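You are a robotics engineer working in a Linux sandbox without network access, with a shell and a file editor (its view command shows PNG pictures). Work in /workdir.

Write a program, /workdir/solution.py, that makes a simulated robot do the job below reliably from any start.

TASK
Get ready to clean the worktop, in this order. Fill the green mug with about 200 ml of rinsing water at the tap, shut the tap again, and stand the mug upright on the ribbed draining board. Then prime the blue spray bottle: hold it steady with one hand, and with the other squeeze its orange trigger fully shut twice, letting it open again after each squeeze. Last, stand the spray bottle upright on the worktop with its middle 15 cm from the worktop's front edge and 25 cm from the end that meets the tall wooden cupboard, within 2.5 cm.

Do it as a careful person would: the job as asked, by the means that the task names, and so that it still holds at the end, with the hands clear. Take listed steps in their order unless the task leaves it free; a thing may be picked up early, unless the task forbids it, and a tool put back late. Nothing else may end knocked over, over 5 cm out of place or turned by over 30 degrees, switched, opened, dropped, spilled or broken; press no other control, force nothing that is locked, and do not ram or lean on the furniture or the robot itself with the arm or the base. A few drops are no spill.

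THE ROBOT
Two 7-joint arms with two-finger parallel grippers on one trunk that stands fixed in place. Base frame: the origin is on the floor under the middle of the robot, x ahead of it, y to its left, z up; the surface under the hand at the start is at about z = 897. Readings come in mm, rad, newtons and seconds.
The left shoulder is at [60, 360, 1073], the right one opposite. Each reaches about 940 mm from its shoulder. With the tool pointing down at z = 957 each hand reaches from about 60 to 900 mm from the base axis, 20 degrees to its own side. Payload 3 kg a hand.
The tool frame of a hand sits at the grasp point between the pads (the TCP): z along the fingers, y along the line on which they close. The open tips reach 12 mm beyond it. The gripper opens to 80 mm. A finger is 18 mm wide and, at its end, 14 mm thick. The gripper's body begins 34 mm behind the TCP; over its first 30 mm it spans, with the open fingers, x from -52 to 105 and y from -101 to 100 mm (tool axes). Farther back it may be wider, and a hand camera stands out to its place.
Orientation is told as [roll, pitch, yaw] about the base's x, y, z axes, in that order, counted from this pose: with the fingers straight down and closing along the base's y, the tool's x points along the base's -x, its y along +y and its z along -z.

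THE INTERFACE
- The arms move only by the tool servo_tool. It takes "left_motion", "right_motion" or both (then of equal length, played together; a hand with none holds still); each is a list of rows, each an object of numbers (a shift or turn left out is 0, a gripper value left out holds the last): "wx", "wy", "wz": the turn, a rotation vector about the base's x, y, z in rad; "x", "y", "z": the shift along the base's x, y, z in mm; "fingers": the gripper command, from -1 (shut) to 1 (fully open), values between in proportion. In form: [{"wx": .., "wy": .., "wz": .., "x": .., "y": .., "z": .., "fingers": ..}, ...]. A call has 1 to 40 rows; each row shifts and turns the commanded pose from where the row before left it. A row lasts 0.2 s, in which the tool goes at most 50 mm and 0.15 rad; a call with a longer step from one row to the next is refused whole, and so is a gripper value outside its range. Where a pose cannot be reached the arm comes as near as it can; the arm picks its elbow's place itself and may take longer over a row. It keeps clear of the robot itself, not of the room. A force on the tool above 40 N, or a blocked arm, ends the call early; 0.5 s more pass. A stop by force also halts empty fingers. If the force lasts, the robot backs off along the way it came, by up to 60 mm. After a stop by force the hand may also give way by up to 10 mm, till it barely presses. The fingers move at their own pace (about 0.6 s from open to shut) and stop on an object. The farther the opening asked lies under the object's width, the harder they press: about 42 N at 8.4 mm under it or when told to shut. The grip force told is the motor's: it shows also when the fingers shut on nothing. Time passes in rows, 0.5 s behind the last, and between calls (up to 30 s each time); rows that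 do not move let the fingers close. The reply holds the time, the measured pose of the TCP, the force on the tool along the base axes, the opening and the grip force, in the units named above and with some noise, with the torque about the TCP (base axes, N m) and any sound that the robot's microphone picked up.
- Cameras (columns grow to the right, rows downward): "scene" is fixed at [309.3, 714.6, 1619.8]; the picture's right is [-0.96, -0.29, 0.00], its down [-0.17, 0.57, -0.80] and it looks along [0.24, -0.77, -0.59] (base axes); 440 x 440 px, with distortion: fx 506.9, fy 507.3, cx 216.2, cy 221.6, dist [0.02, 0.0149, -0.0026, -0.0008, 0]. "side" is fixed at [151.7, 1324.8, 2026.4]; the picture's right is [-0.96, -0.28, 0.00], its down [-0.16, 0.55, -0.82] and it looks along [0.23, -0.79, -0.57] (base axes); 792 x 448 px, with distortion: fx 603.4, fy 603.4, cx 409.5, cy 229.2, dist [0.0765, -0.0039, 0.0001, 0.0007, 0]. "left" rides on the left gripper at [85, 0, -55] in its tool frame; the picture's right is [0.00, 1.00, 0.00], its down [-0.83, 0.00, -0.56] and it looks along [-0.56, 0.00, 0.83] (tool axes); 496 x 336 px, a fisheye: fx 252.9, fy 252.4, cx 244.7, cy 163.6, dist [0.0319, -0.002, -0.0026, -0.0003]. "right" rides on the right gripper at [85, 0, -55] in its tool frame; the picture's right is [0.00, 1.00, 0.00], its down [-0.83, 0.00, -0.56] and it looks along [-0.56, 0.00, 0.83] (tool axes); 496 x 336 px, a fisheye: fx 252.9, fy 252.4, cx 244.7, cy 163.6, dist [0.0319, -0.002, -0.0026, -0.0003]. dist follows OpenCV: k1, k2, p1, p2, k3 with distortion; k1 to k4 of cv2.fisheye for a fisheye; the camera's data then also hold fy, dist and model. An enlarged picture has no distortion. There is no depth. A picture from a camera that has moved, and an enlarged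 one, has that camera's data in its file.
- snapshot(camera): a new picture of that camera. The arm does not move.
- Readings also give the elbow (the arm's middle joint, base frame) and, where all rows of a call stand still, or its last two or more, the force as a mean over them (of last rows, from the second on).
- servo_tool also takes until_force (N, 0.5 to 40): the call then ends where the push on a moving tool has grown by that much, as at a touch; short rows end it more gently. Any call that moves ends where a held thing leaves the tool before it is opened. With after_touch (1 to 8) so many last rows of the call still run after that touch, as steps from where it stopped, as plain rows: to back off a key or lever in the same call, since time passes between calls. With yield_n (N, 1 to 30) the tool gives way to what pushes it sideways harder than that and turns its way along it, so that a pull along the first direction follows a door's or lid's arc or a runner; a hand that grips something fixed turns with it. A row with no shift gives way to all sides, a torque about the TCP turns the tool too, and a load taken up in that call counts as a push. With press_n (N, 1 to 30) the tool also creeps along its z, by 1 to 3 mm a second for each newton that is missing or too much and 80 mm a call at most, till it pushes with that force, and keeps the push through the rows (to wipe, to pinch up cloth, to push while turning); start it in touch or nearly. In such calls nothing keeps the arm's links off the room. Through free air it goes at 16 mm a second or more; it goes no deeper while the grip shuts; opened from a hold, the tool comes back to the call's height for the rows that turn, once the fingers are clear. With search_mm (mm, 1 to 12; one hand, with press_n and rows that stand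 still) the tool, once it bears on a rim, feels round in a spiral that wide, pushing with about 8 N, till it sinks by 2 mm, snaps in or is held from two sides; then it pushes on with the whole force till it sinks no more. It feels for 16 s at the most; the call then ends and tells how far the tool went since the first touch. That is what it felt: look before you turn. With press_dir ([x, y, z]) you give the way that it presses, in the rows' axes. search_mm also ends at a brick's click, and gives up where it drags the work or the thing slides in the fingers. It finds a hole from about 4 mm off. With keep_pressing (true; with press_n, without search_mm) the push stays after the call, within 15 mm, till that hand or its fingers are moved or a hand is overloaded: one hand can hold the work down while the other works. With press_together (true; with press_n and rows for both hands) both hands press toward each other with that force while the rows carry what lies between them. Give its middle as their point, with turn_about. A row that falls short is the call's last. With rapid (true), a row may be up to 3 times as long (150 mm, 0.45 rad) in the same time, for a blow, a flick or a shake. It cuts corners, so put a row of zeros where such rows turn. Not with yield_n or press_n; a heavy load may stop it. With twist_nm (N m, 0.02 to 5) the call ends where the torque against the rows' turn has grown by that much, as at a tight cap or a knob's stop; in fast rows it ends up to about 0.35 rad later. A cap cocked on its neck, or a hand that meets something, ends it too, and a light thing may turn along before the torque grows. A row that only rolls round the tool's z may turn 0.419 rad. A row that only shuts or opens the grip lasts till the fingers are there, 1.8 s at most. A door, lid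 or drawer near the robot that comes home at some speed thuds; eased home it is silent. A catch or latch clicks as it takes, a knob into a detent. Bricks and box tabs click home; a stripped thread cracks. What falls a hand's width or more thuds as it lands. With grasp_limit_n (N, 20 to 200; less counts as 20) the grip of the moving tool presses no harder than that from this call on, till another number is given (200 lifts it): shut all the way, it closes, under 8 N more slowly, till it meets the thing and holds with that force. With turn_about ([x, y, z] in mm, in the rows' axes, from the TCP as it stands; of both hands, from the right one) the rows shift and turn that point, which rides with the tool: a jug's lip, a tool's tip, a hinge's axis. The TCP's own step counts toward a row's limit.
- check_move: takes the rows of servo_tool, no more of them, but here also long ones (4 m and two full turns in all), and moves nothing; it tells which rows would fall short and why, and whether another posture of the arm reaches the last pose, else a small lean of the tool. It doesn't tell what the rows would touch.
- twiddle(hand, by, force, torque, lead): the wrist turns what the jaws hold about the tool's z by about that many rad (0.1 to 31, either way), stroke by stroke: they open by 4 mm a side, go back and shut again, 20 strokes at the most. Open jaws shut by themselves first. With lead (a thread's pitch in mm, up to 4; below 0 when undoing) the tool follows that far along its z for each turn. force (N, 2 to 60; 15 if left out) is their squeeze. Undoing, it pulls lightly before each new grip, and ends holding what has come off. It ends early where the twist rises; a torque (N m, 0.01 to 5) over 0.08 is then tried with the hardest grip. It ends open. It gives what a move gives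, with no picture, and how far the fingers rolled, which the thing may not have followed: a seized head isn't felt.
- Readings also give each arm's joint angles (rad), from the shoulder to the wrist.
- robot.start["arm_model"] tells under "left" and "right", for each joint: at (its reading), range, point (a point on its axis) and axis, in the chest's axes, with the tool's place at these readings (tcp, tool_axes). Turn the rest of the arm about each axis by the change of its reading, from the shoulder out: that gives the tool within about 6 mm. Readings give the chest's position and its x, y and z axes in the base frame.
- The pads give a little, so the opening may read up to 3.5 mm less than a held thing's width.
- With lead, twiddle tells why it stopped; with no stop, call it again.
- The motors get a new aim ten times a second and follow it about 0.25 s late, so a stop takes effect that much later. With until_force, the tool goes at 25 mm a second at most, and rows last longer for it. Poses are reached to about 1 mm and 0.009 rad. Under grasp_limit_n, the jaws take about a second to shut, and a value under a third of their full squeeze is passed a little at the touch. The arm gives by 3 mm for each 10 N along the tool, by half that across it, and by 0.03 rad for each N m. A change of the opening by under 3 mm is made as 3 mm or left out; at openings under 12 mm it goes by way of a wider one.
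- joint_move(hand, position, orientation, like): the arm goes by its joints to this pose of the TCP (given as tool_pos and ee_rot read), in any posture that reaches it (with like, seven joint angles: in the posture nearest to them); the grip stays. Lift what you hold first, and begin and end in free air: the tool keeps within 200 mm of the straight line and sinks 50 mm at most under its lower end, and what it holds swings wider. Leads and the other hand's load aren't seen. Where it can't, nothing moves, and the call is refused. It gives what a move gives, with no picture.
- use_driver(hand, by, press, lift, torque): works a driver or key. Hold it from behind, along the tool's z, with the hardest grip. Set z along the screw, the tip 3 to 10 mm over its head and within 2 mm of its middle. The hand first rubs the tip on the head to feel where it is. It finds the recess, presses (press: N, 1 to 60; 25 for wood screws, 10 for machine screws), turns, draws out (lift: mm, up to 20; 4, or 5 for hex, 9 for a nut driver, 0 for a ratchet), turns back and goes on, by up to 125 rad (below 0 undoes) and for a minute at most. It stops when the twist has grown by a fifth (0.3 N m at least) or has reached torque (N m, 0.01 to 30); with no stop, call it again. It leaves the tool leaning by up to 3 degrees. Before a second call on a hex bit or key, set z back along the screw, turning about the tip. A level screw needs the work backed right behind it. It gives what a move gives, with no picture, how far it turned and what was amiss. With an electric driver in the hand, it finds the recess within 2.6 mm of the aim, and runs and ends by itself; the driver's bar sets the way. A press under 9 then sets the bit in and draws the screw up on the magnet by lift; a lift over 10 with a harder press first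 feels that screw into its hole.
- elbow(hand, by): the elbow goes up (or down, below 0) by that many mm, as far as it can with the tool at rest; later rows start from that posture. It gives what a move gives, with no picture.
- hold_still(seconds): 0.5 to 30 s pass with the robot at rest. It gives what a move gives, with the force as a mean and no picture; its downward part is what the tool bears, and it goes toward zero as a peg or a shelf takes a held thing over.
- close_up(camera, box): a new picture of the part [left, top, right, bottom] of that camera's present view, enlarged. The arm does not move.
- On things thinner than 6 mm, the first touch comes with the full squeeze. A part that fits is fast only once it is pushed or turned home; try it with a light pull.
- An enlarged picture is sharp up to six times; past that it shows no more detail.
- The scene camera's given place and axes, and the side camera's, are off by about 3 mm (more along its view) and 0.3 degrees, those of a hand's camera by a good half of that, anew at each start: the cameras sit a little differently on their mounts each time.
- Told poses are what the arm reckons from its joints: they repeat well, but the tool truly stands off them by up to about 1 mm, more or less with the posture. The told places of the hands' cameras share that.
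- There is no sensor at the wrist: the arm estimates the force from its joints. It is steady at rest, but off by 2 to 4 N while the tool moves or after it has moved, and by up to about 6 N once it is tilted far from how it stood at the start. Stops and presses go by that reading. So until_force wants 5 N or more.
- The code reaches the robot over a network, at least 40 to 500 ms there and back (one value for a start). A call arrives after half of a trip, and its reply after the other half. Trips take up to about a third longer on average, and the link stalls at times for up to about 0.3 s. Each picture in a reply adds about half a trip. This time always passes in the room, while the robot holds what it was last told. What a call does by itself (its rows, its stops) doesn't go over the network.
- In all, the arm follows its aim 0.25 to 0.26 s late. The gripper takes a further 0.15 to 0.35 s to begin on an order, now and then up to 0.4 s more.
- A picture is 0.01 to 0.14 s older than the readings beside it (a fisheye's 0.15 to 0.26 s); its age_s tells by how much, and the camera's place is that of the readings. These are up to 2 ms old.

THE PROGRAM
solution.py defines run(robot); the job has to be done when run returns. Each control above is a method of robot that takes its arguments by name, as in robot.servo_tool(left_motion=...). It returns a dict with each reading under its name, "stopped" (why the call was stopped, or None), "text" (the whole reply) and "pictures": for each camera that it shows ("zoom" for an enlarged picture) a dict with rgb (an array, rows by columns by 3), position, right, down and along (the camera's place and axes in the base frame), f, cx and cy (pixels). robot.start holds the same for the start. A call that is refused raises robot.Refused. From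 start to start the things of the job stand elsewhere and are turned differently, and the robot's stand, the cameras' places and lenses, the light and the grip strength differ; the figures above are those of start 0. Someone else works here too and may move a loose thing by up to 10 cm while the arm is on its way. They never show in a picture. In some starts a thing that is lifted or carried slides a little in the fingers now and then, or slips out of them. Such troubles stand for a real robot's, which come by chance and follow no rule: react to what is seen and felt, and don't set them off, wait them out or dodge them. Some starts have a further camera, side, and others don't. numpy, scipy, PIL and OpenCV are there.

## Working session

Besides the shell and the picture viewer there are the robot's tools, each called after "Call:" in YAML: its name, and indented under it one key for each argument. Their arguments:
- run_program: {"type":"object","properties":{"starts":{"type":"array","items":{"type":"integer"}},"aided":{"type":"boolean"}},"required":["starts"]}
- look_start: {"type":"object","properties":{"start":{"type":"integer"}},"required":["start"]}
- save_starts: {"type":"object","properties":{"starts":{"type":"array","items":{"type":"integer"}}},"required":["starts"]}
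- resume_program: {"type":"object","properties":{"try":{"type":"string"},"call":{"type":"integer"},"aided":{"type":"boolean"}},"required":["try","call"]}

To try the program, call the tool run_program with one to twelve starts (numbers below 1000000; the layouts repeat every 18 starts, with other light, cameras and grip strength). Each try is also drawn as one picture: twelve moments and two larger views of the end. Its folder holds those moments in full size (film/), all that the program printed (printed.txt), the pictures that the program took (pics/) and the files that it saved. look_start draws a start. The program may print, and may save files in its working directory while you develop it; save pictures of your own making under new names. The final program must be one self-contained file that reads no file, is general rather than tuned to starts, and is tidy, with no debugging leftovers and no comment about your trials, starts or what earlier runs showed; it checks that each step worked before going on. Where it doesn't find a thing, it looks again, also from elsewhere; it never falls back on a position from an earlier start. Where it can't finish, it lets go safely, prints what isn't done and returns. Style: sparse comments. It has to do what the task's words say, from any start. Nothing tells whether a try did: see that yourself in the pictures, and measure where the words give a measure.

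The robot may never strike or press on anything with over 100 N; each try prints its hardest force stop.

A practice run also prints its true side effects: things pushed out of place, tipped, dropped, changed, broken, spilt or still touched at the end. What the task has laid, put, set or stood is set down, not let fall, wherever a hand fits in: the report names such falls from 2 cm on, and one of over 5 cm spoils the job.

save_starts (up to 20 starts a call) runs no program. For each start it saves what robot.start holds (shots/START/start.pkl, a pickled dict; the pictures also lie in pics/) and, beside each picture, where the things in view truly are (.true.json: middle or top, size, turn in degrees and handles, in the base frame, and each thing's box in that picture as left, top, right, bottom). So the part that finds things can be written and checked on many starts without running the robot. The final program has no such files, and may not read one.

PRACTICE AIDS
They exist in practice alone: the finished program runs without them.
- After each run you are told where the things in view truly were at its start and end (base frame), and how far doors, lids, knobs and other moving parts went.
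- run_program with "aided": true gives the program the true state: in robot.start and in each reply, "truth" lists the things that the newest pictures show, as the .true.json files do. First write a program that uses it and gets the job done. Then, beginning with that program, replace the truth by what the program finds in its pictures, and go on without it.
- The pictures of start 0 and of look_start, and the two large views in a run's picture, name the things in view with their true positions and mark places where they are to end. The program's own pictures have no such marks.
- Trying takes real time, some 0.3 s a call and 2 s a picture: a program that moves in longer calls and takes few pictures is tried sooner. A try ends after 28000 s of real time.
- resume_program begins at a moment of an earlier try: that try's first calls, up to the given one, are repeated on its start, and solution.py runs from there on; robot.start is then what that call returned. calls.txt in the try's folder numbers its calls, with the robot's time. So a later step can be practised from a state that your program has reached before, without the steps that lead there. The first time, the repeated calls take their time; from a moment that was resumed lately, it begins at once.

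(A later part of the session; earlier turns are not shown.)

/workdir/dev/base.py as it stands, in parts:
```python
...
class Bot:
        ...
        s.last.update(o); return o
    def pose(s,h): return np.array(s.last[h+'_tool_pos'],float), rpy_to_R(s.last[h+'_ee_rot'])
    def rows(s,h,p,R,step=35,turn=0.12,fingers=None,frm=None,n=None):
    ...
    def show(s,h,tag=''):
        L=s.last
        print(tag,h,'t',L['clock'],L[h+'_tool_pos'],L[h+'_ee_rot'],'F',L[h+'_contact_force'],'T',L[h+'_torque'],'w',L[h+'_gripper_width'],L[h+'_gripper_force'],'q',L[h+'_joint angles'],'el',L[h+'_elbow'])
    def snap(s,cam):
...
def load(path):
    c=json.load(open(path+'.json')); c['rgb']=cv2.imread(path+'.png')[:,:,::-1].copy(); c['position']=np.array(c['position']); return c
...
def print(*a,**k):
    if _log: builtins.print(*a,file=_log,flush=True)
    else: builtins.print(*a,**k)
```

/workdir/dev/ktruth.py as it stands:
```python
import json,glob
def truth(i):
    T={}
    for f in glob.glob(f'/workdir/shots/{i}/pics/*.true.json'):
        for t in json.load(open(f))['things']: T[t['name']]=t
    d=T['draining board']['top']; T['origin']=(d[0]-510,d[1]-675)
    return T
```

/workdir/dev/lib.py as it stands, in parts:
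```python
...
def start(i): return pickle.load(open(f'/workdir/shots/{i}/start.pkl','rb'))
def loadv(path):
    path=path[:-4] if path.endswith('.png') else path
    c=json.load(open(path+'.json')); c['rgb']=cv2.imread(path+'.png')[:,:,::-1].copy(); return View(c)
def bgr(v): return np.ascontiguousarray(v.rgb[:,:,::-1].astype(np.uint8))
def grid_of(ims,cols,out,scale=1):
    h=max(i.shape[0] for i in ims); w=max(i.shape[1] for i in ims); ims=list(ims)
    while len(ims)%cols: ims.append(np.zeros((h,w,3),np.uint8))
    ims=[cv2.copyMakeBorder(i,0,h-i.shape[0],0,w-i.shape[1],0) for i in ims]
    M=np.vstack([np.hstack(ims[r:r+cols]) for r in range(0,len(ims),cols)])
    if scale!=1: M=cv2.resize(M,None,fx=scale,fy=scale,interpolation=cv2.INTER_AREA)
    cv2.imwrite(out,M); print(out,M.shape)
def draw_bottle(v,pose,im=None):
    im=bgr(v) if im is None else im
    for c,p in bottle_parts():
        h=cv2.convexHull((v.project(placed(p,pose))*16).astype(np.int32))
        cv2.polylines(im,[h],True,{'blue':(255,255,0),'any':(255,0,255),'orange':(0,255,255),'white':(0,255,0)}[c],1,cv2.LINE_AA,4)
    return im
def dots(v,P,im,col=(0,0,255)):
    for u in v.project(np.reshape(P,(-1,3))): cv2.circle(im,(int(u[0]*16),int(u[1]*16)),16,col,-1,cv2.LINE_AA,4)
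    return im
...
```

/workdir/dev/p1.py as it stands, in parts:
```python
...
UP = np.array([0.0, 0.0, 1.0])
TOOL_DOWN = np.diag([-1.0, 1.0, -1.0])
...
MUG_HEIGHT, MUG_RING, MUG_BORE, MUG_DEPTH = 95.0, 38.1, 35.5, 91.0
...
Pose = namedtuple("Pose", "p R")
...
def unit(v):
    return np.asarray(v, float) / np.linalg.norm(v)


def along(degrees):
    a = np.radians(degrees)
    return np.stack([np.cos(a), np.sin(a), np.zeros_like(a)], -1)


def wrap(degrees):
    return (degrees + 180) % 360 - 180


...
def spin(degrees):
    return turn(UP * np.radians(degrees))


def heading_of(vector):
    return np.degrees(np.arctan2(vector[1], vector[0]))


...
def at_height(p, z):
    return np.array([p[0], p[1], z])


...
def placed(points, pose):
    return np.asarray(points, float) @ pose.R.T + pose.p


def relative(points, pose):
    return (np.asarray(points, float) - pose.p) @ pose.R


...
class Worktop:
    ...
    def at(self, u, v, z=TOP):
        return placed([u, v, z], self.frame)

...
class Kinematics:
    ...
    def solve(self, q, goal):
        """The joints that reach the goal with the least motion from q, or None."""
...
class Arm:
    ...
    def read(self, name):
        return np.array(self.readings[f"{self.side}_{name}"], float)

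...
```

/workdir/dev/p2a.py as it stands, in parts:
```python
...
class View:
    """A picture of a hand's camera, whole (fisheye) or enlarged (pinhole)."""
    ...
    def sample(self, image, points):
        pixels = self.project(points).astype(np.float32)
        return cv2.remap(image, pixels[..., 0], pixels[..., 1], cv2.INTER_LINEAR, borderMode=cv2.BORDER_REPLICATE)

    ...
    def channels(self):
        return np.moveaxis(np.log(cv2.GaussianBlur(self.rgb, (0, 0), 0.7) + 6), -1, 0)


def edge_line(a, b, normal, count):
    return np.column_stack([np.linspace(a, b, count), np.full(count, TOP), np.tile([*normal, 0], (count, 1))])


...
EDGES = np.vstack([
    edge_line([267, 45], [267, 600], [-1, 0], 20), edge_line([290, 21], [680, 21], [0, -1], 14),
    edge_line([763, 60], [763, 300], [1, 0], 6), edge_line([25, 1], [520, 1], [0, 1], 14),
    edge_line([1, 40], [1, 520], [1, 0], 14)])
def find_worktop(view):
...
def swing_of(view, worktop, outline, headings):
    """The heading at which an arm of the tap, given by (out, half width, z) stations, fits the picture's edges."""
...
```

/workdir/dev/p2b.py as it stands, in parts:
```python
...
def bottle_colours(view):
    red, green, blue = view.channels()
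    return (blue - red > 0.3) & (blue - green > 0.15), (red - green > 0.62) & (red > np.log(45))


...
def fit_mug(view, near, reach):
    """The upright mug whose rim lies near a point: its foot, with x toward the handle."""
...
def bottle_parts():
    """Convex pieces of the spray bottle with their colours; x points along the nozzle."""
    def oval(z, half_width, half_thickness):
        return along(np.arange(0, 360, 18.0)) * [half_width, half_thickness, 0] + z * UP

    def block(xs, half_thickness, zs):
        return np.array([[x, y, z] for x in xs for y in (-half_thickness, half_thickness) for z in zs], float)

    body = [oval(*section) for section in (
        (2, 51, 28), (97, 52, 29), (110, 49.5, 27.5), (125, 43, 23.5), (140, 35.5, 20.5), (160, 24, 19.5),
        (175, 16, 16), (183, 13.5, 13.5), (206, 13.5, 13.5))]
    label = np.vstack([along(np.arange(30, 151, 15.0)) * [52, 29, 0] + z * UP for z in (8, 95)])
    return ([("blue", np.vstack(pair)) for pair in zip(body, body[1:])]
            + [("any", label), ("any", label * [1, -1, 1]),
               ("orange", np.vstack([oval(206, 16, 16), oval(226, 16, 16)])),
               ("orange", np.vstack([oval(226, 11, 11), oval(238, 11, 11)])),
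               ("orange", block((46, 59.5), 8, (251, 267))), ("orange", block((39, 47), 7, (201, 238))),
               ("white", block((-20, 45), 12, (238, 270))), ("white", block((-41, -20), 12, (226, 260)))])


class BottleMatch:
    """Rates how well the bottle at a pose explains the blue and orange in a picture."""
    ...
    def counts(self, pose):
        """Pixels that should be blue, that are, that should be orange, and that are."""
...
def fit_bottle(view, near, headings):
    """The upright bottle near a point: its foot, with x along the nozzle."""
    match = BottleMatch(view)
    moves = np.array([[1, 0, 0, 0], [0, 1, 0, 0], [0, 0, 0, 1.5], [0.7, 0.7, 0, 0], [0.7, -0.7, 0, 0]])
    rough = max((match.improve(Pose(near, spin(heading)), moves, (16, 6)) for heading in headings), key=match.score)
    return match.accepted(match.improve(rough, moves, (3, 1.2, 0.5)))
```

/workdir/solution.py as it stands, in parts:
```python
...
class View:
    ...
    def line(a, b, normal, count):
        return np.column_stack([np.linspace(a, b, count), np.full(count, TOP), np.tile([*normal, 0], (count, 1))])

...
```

View /workdir/view/a.png

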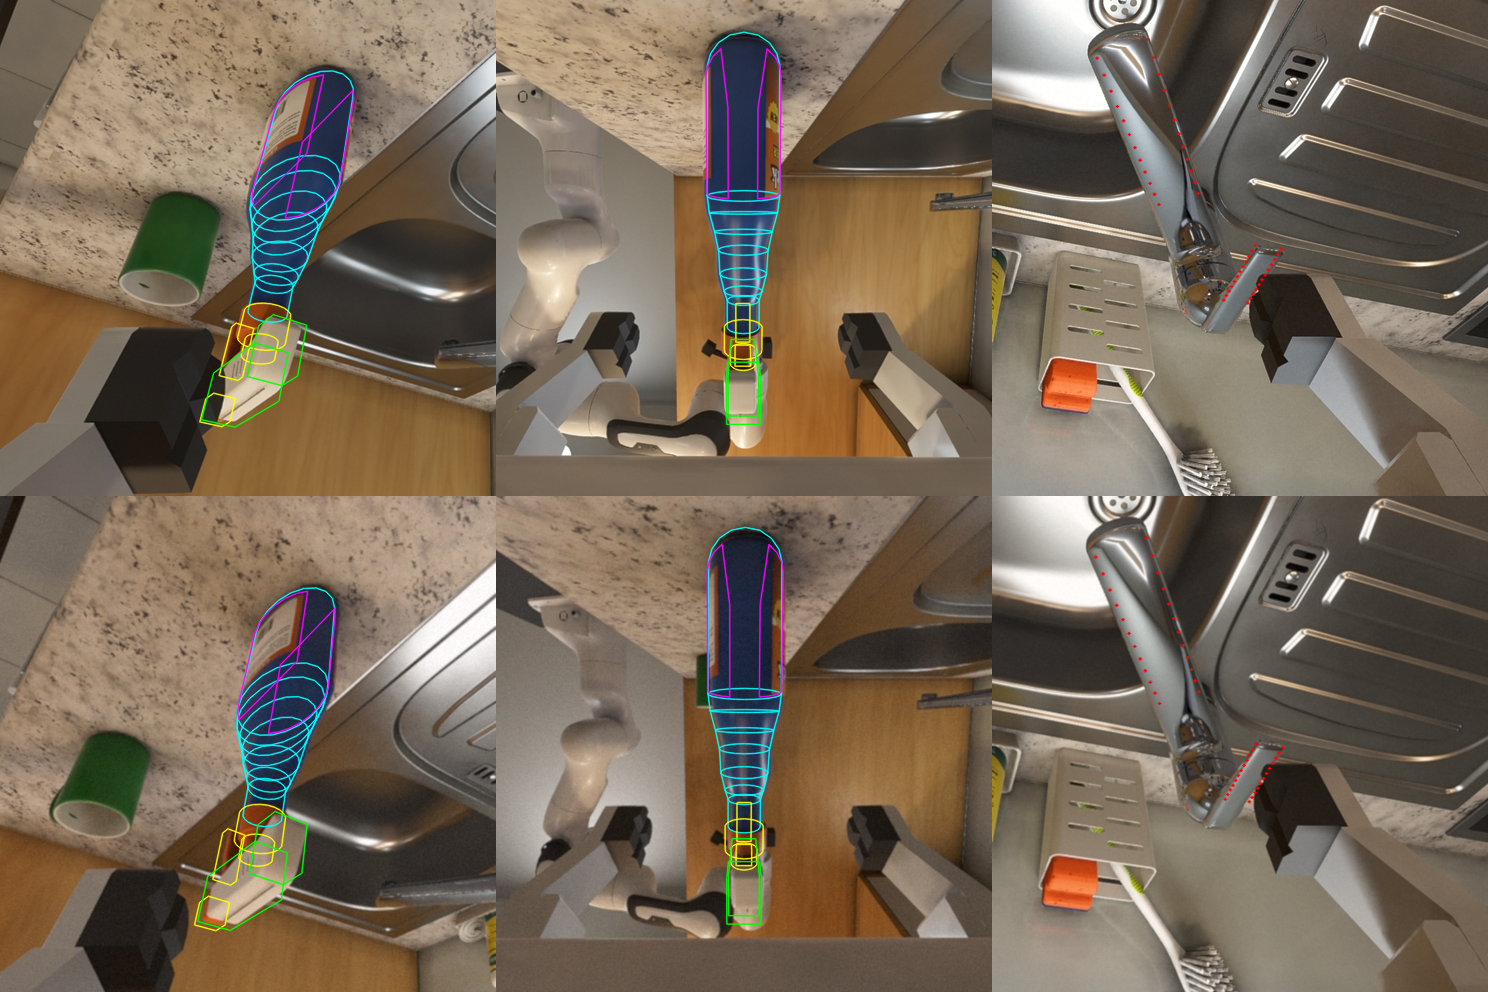

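```bash
cd /workdir; python - <<'EOF'
s=open('dev/p2a.py').read()
s=s.replace("edge_line([290, 21], [680, 21]","edge_line([290, 20], [680, 20]").replace("edge_line([25, 1], [520, 1]","edge_line([25, -1], [520, -1]")
open('dev/p2a.py','w').write(s)
s=open('dev/p2b.py').read()
s=s.replace("np.arange(30, 151, 15.0)) * [52, 29, 0] + z * UP for z in (8, 95)","np.arange(42, 139, 12.0)) * [52, 29, 0] + z * UP for z in (10, 92)")
s=s.replace('block((-41, -20), 12, (226, 260))','block((-40, -20), 12, (228, 256))')
open('dev/p2b.py','w').write(s)
EOF
python - <<'EOF'
import sys; sys.path.insert(0,'dev')
from lib import *
for i in range(6):
    d=f'runs/007_start{i}'; T=json.load(open(d+'/truth.json')); fs=[f for f in sorted(glob.glob(d+'/pics/*.png')) if '/000_' not in f]
    V=[loadv(f) for f in fs]; o=truth(i)['origin']
    W=find_worktop(V[2]); print(i,'W',W.at(150,250)[:2]-o-(150,250),round(W.yaw,2),W.at(679,464)[:2]-o-(679,464))
    for nm,ol,hs in (('spout',([100,19,970],[228,17,988]),np.arange(-10,70,0.5)),('lever',([40,9.5,1045],[93,9.5,1046]),np.arange(-40,50,0.5))):
        h,sc,S=swing_of(V[5],W,ol,hs); far=np.abs(hs-hs[S.argmax()])>4
        print('  ',nm,h,round(sc,2),'2nd',hs[far][S[far].argmax()],round(S[far].max(),2))
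    b=np.array(T['spray bottle']['centre'])+[0,3.5,0]
    for k in (1,7):
        M=fit_bottle(V[k],at_height(b,900)+[20,-15,0],range(0,360,45) if k!=7 else [-90]); print('   bottle',k,None if M is None else (M.p-at_height(b,900),round(wrap(heading_of(M.R[:,0])+90),1),BottleMatch(V[k]).counts(M)))
EOF
```

```text
0 W [-1.3  0.7] 0.44 [-3.   4.7]
   spout 39.5 0.5 2nd 26.0 0.28
   lever 13.5 0.41 2nd 43.5 0.39
   bottle 1 (array([2.7, 1. , 0. ]), np.float64(-2.0), [13813, 13191, 2534, 1514])
   bottle 7 (array([ 0.7, -6. ,  0. ]), np.float64(-4.5), [16069, 13874, 1089, 479])
1 W [ 1.3 -0.7] 0.32 [0.1 2.3]
   spout 39.0 0.41 2nd 8.0 0.34
   lever 4.5 0.41 2nd 41.5 0.35
   bottle 1 (array([-2.8,  7. ,  0. ]), np.float64(-1.2), [12929, 12557, 2352, 1346])
   bottle 7 None
2 W [ 2.  -0.6] 0.21 [1.2 1.4]
   spout 37.5 0.46 2nd 8.0 0.32
   lever 4.0 0.46 2nd 41.5 0.38
   bottle 1 (array([-1.2,  1.1,  0. ]), np.float64(1.2), [13274, 12564, 1776, 1312])
   bottle 7 (array([-0.7, -4.7,  0. ]), np.float64(2.7), [15679, 13398, 1107, 543])
3 W [-0.3 -1.1] 0.12 [-0.7 -0. ]
   spout 38.5 0.51 2nd 7.5 0.39
   lever 4.5 0.5 2nd 41.0 0.41
   bottle 1 (array([2.2, 2. , 0. ]), np.float64(3.0), [12153, 11207, 1859, 1344])
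   bottle 7 (array([ 3.5, -9. ,  0. ]), np.float64(4.5), [15471, 12729, 1064, 558])
4 W [1.  0.4] 0.4 [-0.5  4.1]
   spout 38.5 0.52 2nd 7.5 0.34
   lever 2.0 0.53 2nd 44.5 0.31
   bottle 1 (array([-1.4,  0.8,  0. ]), np.float64(1.8), [12446, 11696, 2084, 1529])
   bottle 7 (array([-5.3, -1.7,  0. ]), np.float64(-6.3), [16889, 13178, 1147, 671])
5 W [-1.  -6.4] 0.15 [-1.5 -5. ]
   spout 38.0 0.4 2nd 7.0 0.34
   lever 1.5 0.35 2nd 40.0 0.33
   bottle 1 (array([ 1.1, -3.8,  0. ]), np.float64(0.8), [12189, 11621, 2070, 1713])
   bottle 7 (array([-6.4, -0.7,  0. ]), np.float64(-8.2), [16525, 13493, 1138, 541])
```

```bash
cd /workdir; python - <<'EOF'
import sys; sys.path.insert(0,'dev')
from lib import *
ims=[]
for i in (1,4):
    d=f'runs/007_start{i}'; T=json.load(open(d+'/truth.json')); fs=[f for f in sorted(glob.glob(d+'/pics/*.png')) if '/000_' not in f]
    b=np.array(T['spray bottle']['centre'])+[0,3.5,0]; print(b)
    for k in (1,7):
        v=loadv(fs[k]); P=Pose(at_height(b,900),spin(-90)); ims.append(draw_bottle(v,P)); print(BottleMatch(v).counts(P))
    bl,o=bottle_colours(v); m=np.full(v.rgb.shape,90,np.uint8); m[bl]=(255,0,0); m[o]=(0,128,255); ims.append(m)
grid_of(ims,3,'view/a.png')
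EOF
```

```text
[ 460.   136.5 1035. ]
[12691, 12049, 2537, 1381]
[18039, 15128, 1140, 226]
[ 442.   122.5 1035. ]
[12455, 11618, 2253, 1545]
[18757, 13600, 1167, 677]
view/a.png (992, 1488, 3)
```

View /workdir/view/a.png

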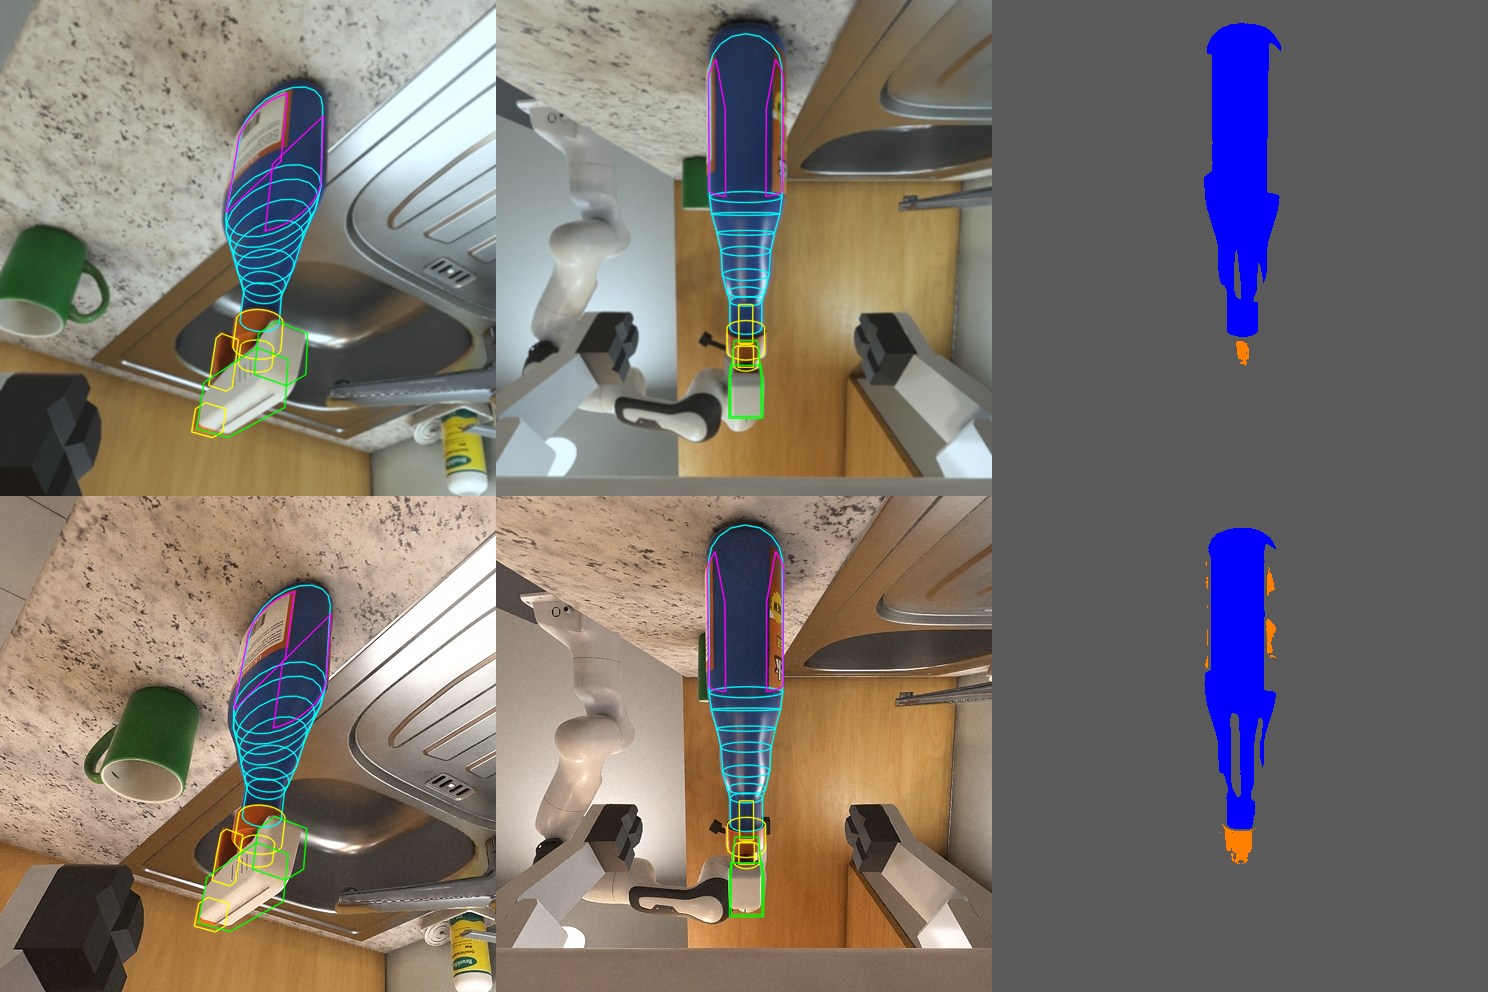

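```bash
cd /workdir; python - <<'EOF'
import sys; sys.path.insert(0,'dev')
from lib import *
# view each start picture on the tool plane x=9 (the finger face toward the camera)
def tp(s,h):
    return Pose(np.array(s[h+'_tool_pos']),Rotation.from_euler('xyz',s[h+'_ee_rot']).as_matrix()@TOOL_DOWN)
ys=np.arange(-80,80,0.15); zs=np.arange(25,-35,-0.15)
P=np.stack([np.full((len(zs),len(ys)),9.0),*np.meshgrid(ys,zs)],-1)
ims=[]
for i in range(18):
    s=start(i)
    for h in ('left','right'):
        v=View(s['pictures'][h]); ims.append(v.sample(v.rgb,placed(P,tp(s,h)))[:,:,::-1])
        if i<3: print(h,relative(v.position,tp(s,h)),v.focal,v.centre,s[h+'_gripper_width'])
d='runs/007_start2/pics/'; 
out=[]
for im in (np.median(ims,0),ims[2],ims[11]):
    im=(255*(im/255)**0.6).astype(np.uint8).copy()
    for y in range(-80,80,10): x=int((y+80)/0.15); cv2.line(im,(x,0),(x,12),(0,0,255)); cv2.putText(im,str(y),(x+2,22),0,0.4,(0,0,255))
    for z in range(-30,25,5): r=int((25-z)/0.15); cv2.line(im,(520,r),(545,r),(0,0,255)); cv2.putText(im,str(z),(548,r+4),0,0.4,(0,0,255))
    out.append(im)
grid_of(out,1,'view/a.png')
EOF
```

```text
left [ 85.2  -1.1 -55.5] [252.9 252.4] [244.7 163.6] 80.0
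right [ 85.    0.  -54.4] [252.9 252.4] [244.7 163.6] 80.0
left [ 85.1   1.2 -55.6] [252.9 252.4] [244.7 163.6] 80.0
right [ 85.2   0.2 -54.1] [252.9 252.4] [244.7 163.6] 80.0
left [ 86.5  -0.2 -55.7] [252.9 252.4] [244.7 163.6] 79.9
right [ 84.8   0.  -54.3] [252.9 252.4] [244.7 163.6] 79.9
view/a.png (1200, 1067, 3)
```

View /workdir/view/a.png

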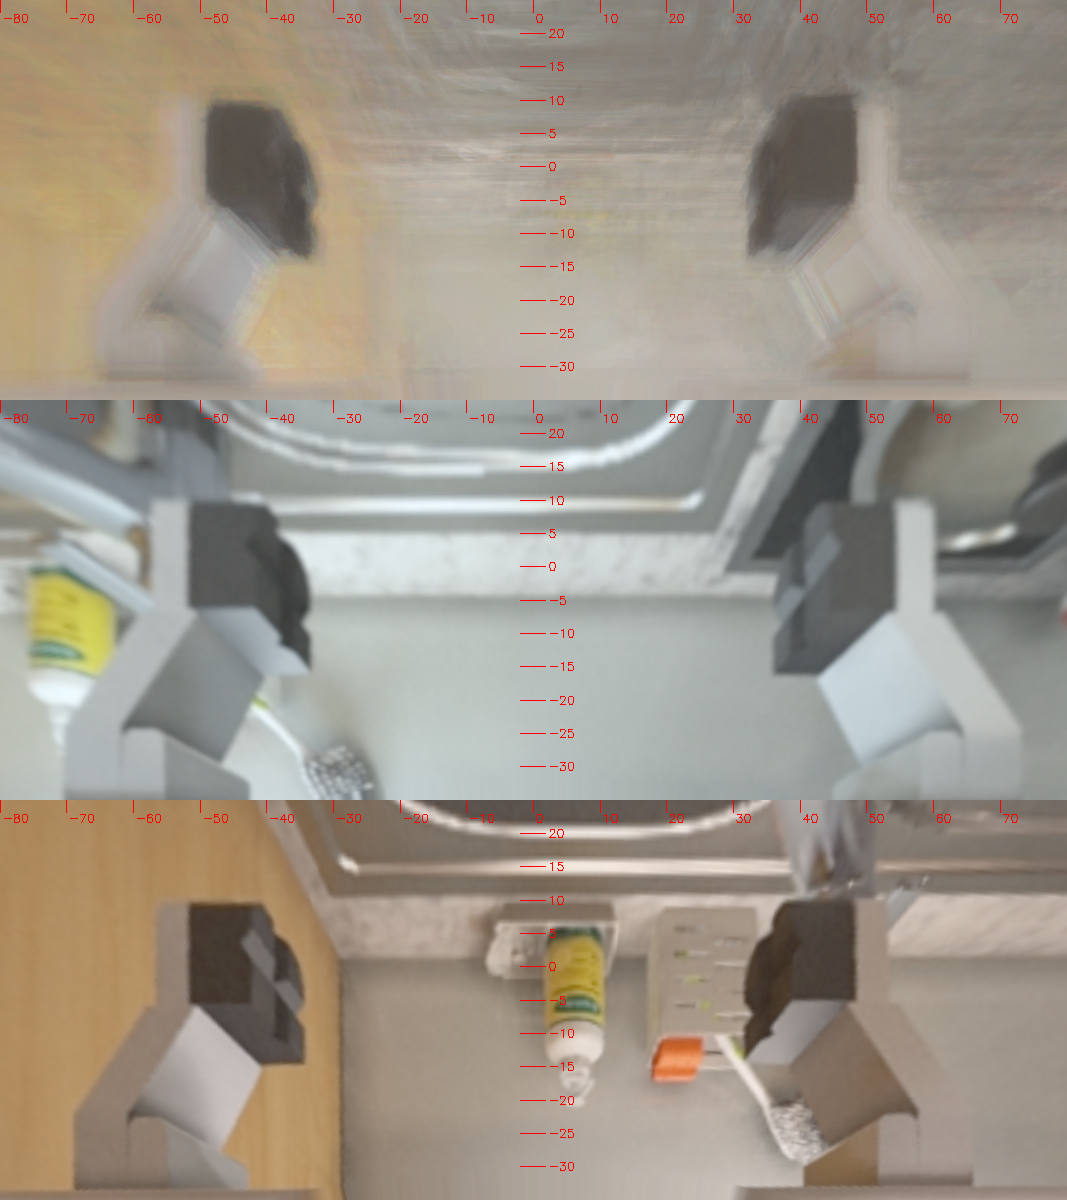

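```bash
cd /workdir; python - <<'EOF'
s=open('dev/p2a.py').read()
s=s.replace('''def edge_line(''','''def camera_mount(view, pose, opening):
    """Where the camera sits in the tool's frame, told by the edges of the two black finger pads."""
    brightness, pull, across = view.channels().mean(0), np.zeros(3), np.zeros((3, 3))
    told = relative(view.position, pose)
    for side in (-1, 1):
        edge = np.array([9.0, side * (opening / 2 + 9), 2.4])
        outward, forward = np.meshgrid(np.arange(-14, 14.1, 0.2), np.arange(-16, 16.1, 0.2))
        spots = edge + np.stack([0 * outward, side * outward, forward], -1)
        patch = view.sample(brightness, placed(spots, pose))
        step = (np.roll(patch, -5, 1) - np.roll(patch, 5, 1)).clip(0, 1.0)
        band = cv2.blur(patch, (15, 1))
        step = np.minimum(step, np.roll(band, -14, 1) - np.roll(band, 14, 1) + 0.3)
        score = cv2.GaussianBlur(cv2.blur(step, (1, 77)), (0, 0), 2)[40:-40, 25:-25]
        ray = unit(spots[40:-40, 25:-25][np.unravel_index(score.argmax(), score.shape)] - told)
        across += np.eye(3) - np.outer(ray, ray)
        pull += edge - ray * (ray @ edge)
    mount = np.linalg.solve(across, pull)
    return mount if np.linalg.norm(mount - told) < 14 else told


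def edge_line(''',1)
open('dev/p2a.py','w').write(s)
EOF
cat >> dev/lib.py <<'EOF'
def tp(s,h):
    return Pose(np.array(s[h+'_tool_pos']),Rotation.from_euler('xyz',s[h+'_ee_rot']).as_matrix()@TOOL_DOWN)
EOF
python - <<'EOF'
import sys; sys.path.insert(0,'dev')
from lib import *
ys=np.arange(-60,60,0.4); zs=np.arange(16,-12,-0.4)
P=np.stack([np.full((len(zs),len(ys)),9.0),*np.meshgrid(ys,zs)],-1)
ims=[]; M=[]
for i in range(18):
    s=start(i); o=truth(i)['origin']; line=f'{i} '
    for h in ('left','right'):
        v=View(s['pictures'][h]); m=camera_mount(v,tp(s,h),s[h+'_gripper_width']); M.append(m)
        v.position=placed(m,tp(s,h)); line+=f'{m-(85,0,-55)} '
        im=v.sample(v.rgb,placed(P,tp(s,h)))[:,:,::-1]; im=(255*(im/255)**0.6).astype(np.uint8).copy()
        for sg in(-1,1):
            for z in (10,-5.2): cv2.circle(im,(int(round((sg*49+60)/0.4)),int(round((16-z)/0.4))),1,(0,0,255),-1)
        ims.append(im)
    W=find_worktop(v); print(line,W.at(150,250)[:2]-o-(150,250),round(float(W.yaw),2),W.at(679,464)[:2]-o-(679,464))
print(np.mean(M,0),np.std(M,0))
grid_of(ims,4,'view/a.png')
EOF
```

```text
0 [ 0.4 -1.5 -1.3] [-0.6  0.6 -1.2]  [-0.7 -0.3] 0.28 [-1.7  2.3]
1 [-5.6 -0.   4.6] [ 1.8 -0.8  0.5]  [-0.6 -1.3] 0.02 [-0.7 -1. ]
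2 [1.3 1.3 0.1] [ 1.7 -0.2  1. ]  [ 0.1 -0.4] 0.04 [-0.  -0.1]
3 [ 1.2 -2.2 -4.1] [-0.2  0.  -0.2]  [ 1.  -0.3] -0.04 [ 1.2 -0.7]
4 [-2.   0.9 -0.1] [-0.8 -1.2  4.1]  [ 1.9 -0.4] 0.29 [0.8 2.3]
5 [-0.4  1.2  2.1] [-1.2  1.8  2. ]  [ 0.3 -2.9] 0.03 [ 0.2 -2.6]
6 [-1.9  1.8  2.8] [0.7 0.8 0.5]  [0.8 2.2] 0.05 [0.6 2.6]
7 [-1.8  2.5  2. ] [-0.9  0.7 -1.1]  [ 1.5 -1.9] 0.02 [ 1.4 -1.7]
8 [-0.3  1.7  0.5] [ 1.1 -0.3  0.6]  [ 0.6 -1.5] 0.13 [ 0.1 -0.3]
9 [ 2.   0.7 -2. ] [0.8 0.5 0.5]  [1.2 2.1] -0.04 [1.4 1.7]
10 [ 0.8  1.9 -2.2] [ 2.2 -0.6 -0. ]  [ 1.5 -0.6] 0.09 [1.1 0.3]
11 [-2.2 -0.7  1.4] [-0.4  1.4  0.4]  [ 0.5 -2.5] 0.14 [ 0.  -1.2]
12 [ 1.4  1.3 -0.5] [-1.7 -0.2 -1.5]  [-1.6 -1. ] 0.26 [-2.6  1.3]
13 [0.9 0.1 1.2] [-0.2 -1.2  0.8]  [ 3.8 -2.5] -0.08 [ 4.1 -3.3]
14 [-0.7  0.7 -1.9] [ 0.4 -0.8  1.1]  [ 2.8 -1.6] -0.02 [ 2.8 -1.8]
15 [-2.3  1.1  1.7] [-2.3 -2.1  1.4]  [ 2.6 -1.7] 0.21 [1.8 0.2]
16 [-1.  -2.6  0.6] [ 1.7  3.6 -0.3]  [ 0.6 -1.4] 0.14 [ 0.1 -0.1]
17 [-0.6  1.1  1. ] [ 0.1 -0.5  0.6]  [3.3 1.1] 0.03 [3.2 1.3]
[ 84.8   0.3 -54.6] [1.6 1.4 1.7]
view/a.png (630, 1200, 3)
```

View /workdir/view/a.png

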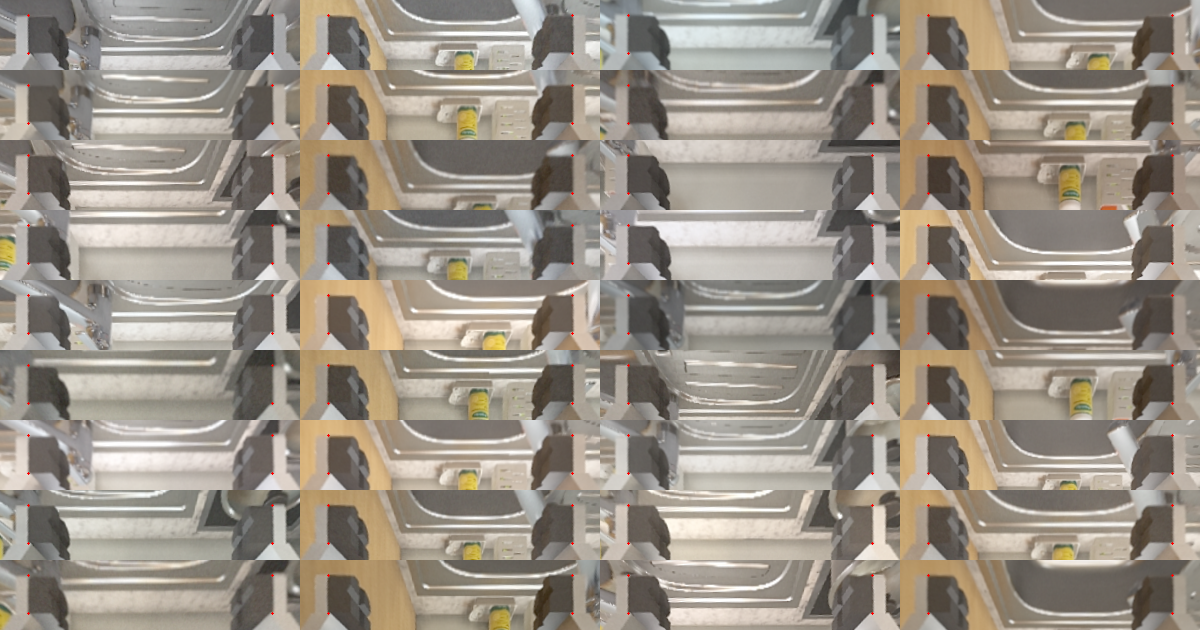

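```bash
cd /workdir; python - <<'EOF'
import sys; sys.path.insert(0,'dev')
from lib import *
ims=[]; un=[]
for n in ('037','055','073','090'):
    v=loadv(f'runs/006_start0/pics/{n}_zoom.png'); M=fit_mug(v,np.array([748,-225,851.]),30); print(M.p,heading_of(M.R[:,0]), v.position-M.p)
    rim=M.p+95*UP; im=bgr(v); dots(v,rim+MUG_RING*along(np.arange(0,360,10.)),im); ims.append(im)
    h=heading_of(rim-v.position); ang=np.arange(-80,80,0.33); dep=np.arange(0,95,0.25)
    P=rim+35.5*along(h+ang)[None]-dep[:,None,None]*UP
    u=v.sample(v.rgb,P); r,g,b=np.moveaxis(np.log(u+6),-1,0); c=cv2.GaussianBlur(b-r,(0,0),2); c=(c-np.median(c[20:80]))*600+100
    un.append(np.vstack([u[:,:,::-1].clip(0,255).astype(np.uint8)[::2],cv2.cvtColor(c.clip(0,255).astype(np.uint8),cv2.COLOR_GRAY2BGR)[::2]]))
grid_of(ims+un,4,'view/a.png',0.8)
EOF
```

```text
[ 746.4 -225.4  755.9] -180.0 [-75.7 -11.9 420.6]
[ 746.3 -225.6  756.8] -180.0 [-75.5 -11.2 421. ]
[ 746.2 -225.6  756.2] -180.0 [-75.6 -11.7 421.6]
[ 746.4 -225.6  756.1] -180.0 [-75.  -11.8 420.6]
view/a.png (794, 1587, 3)
```

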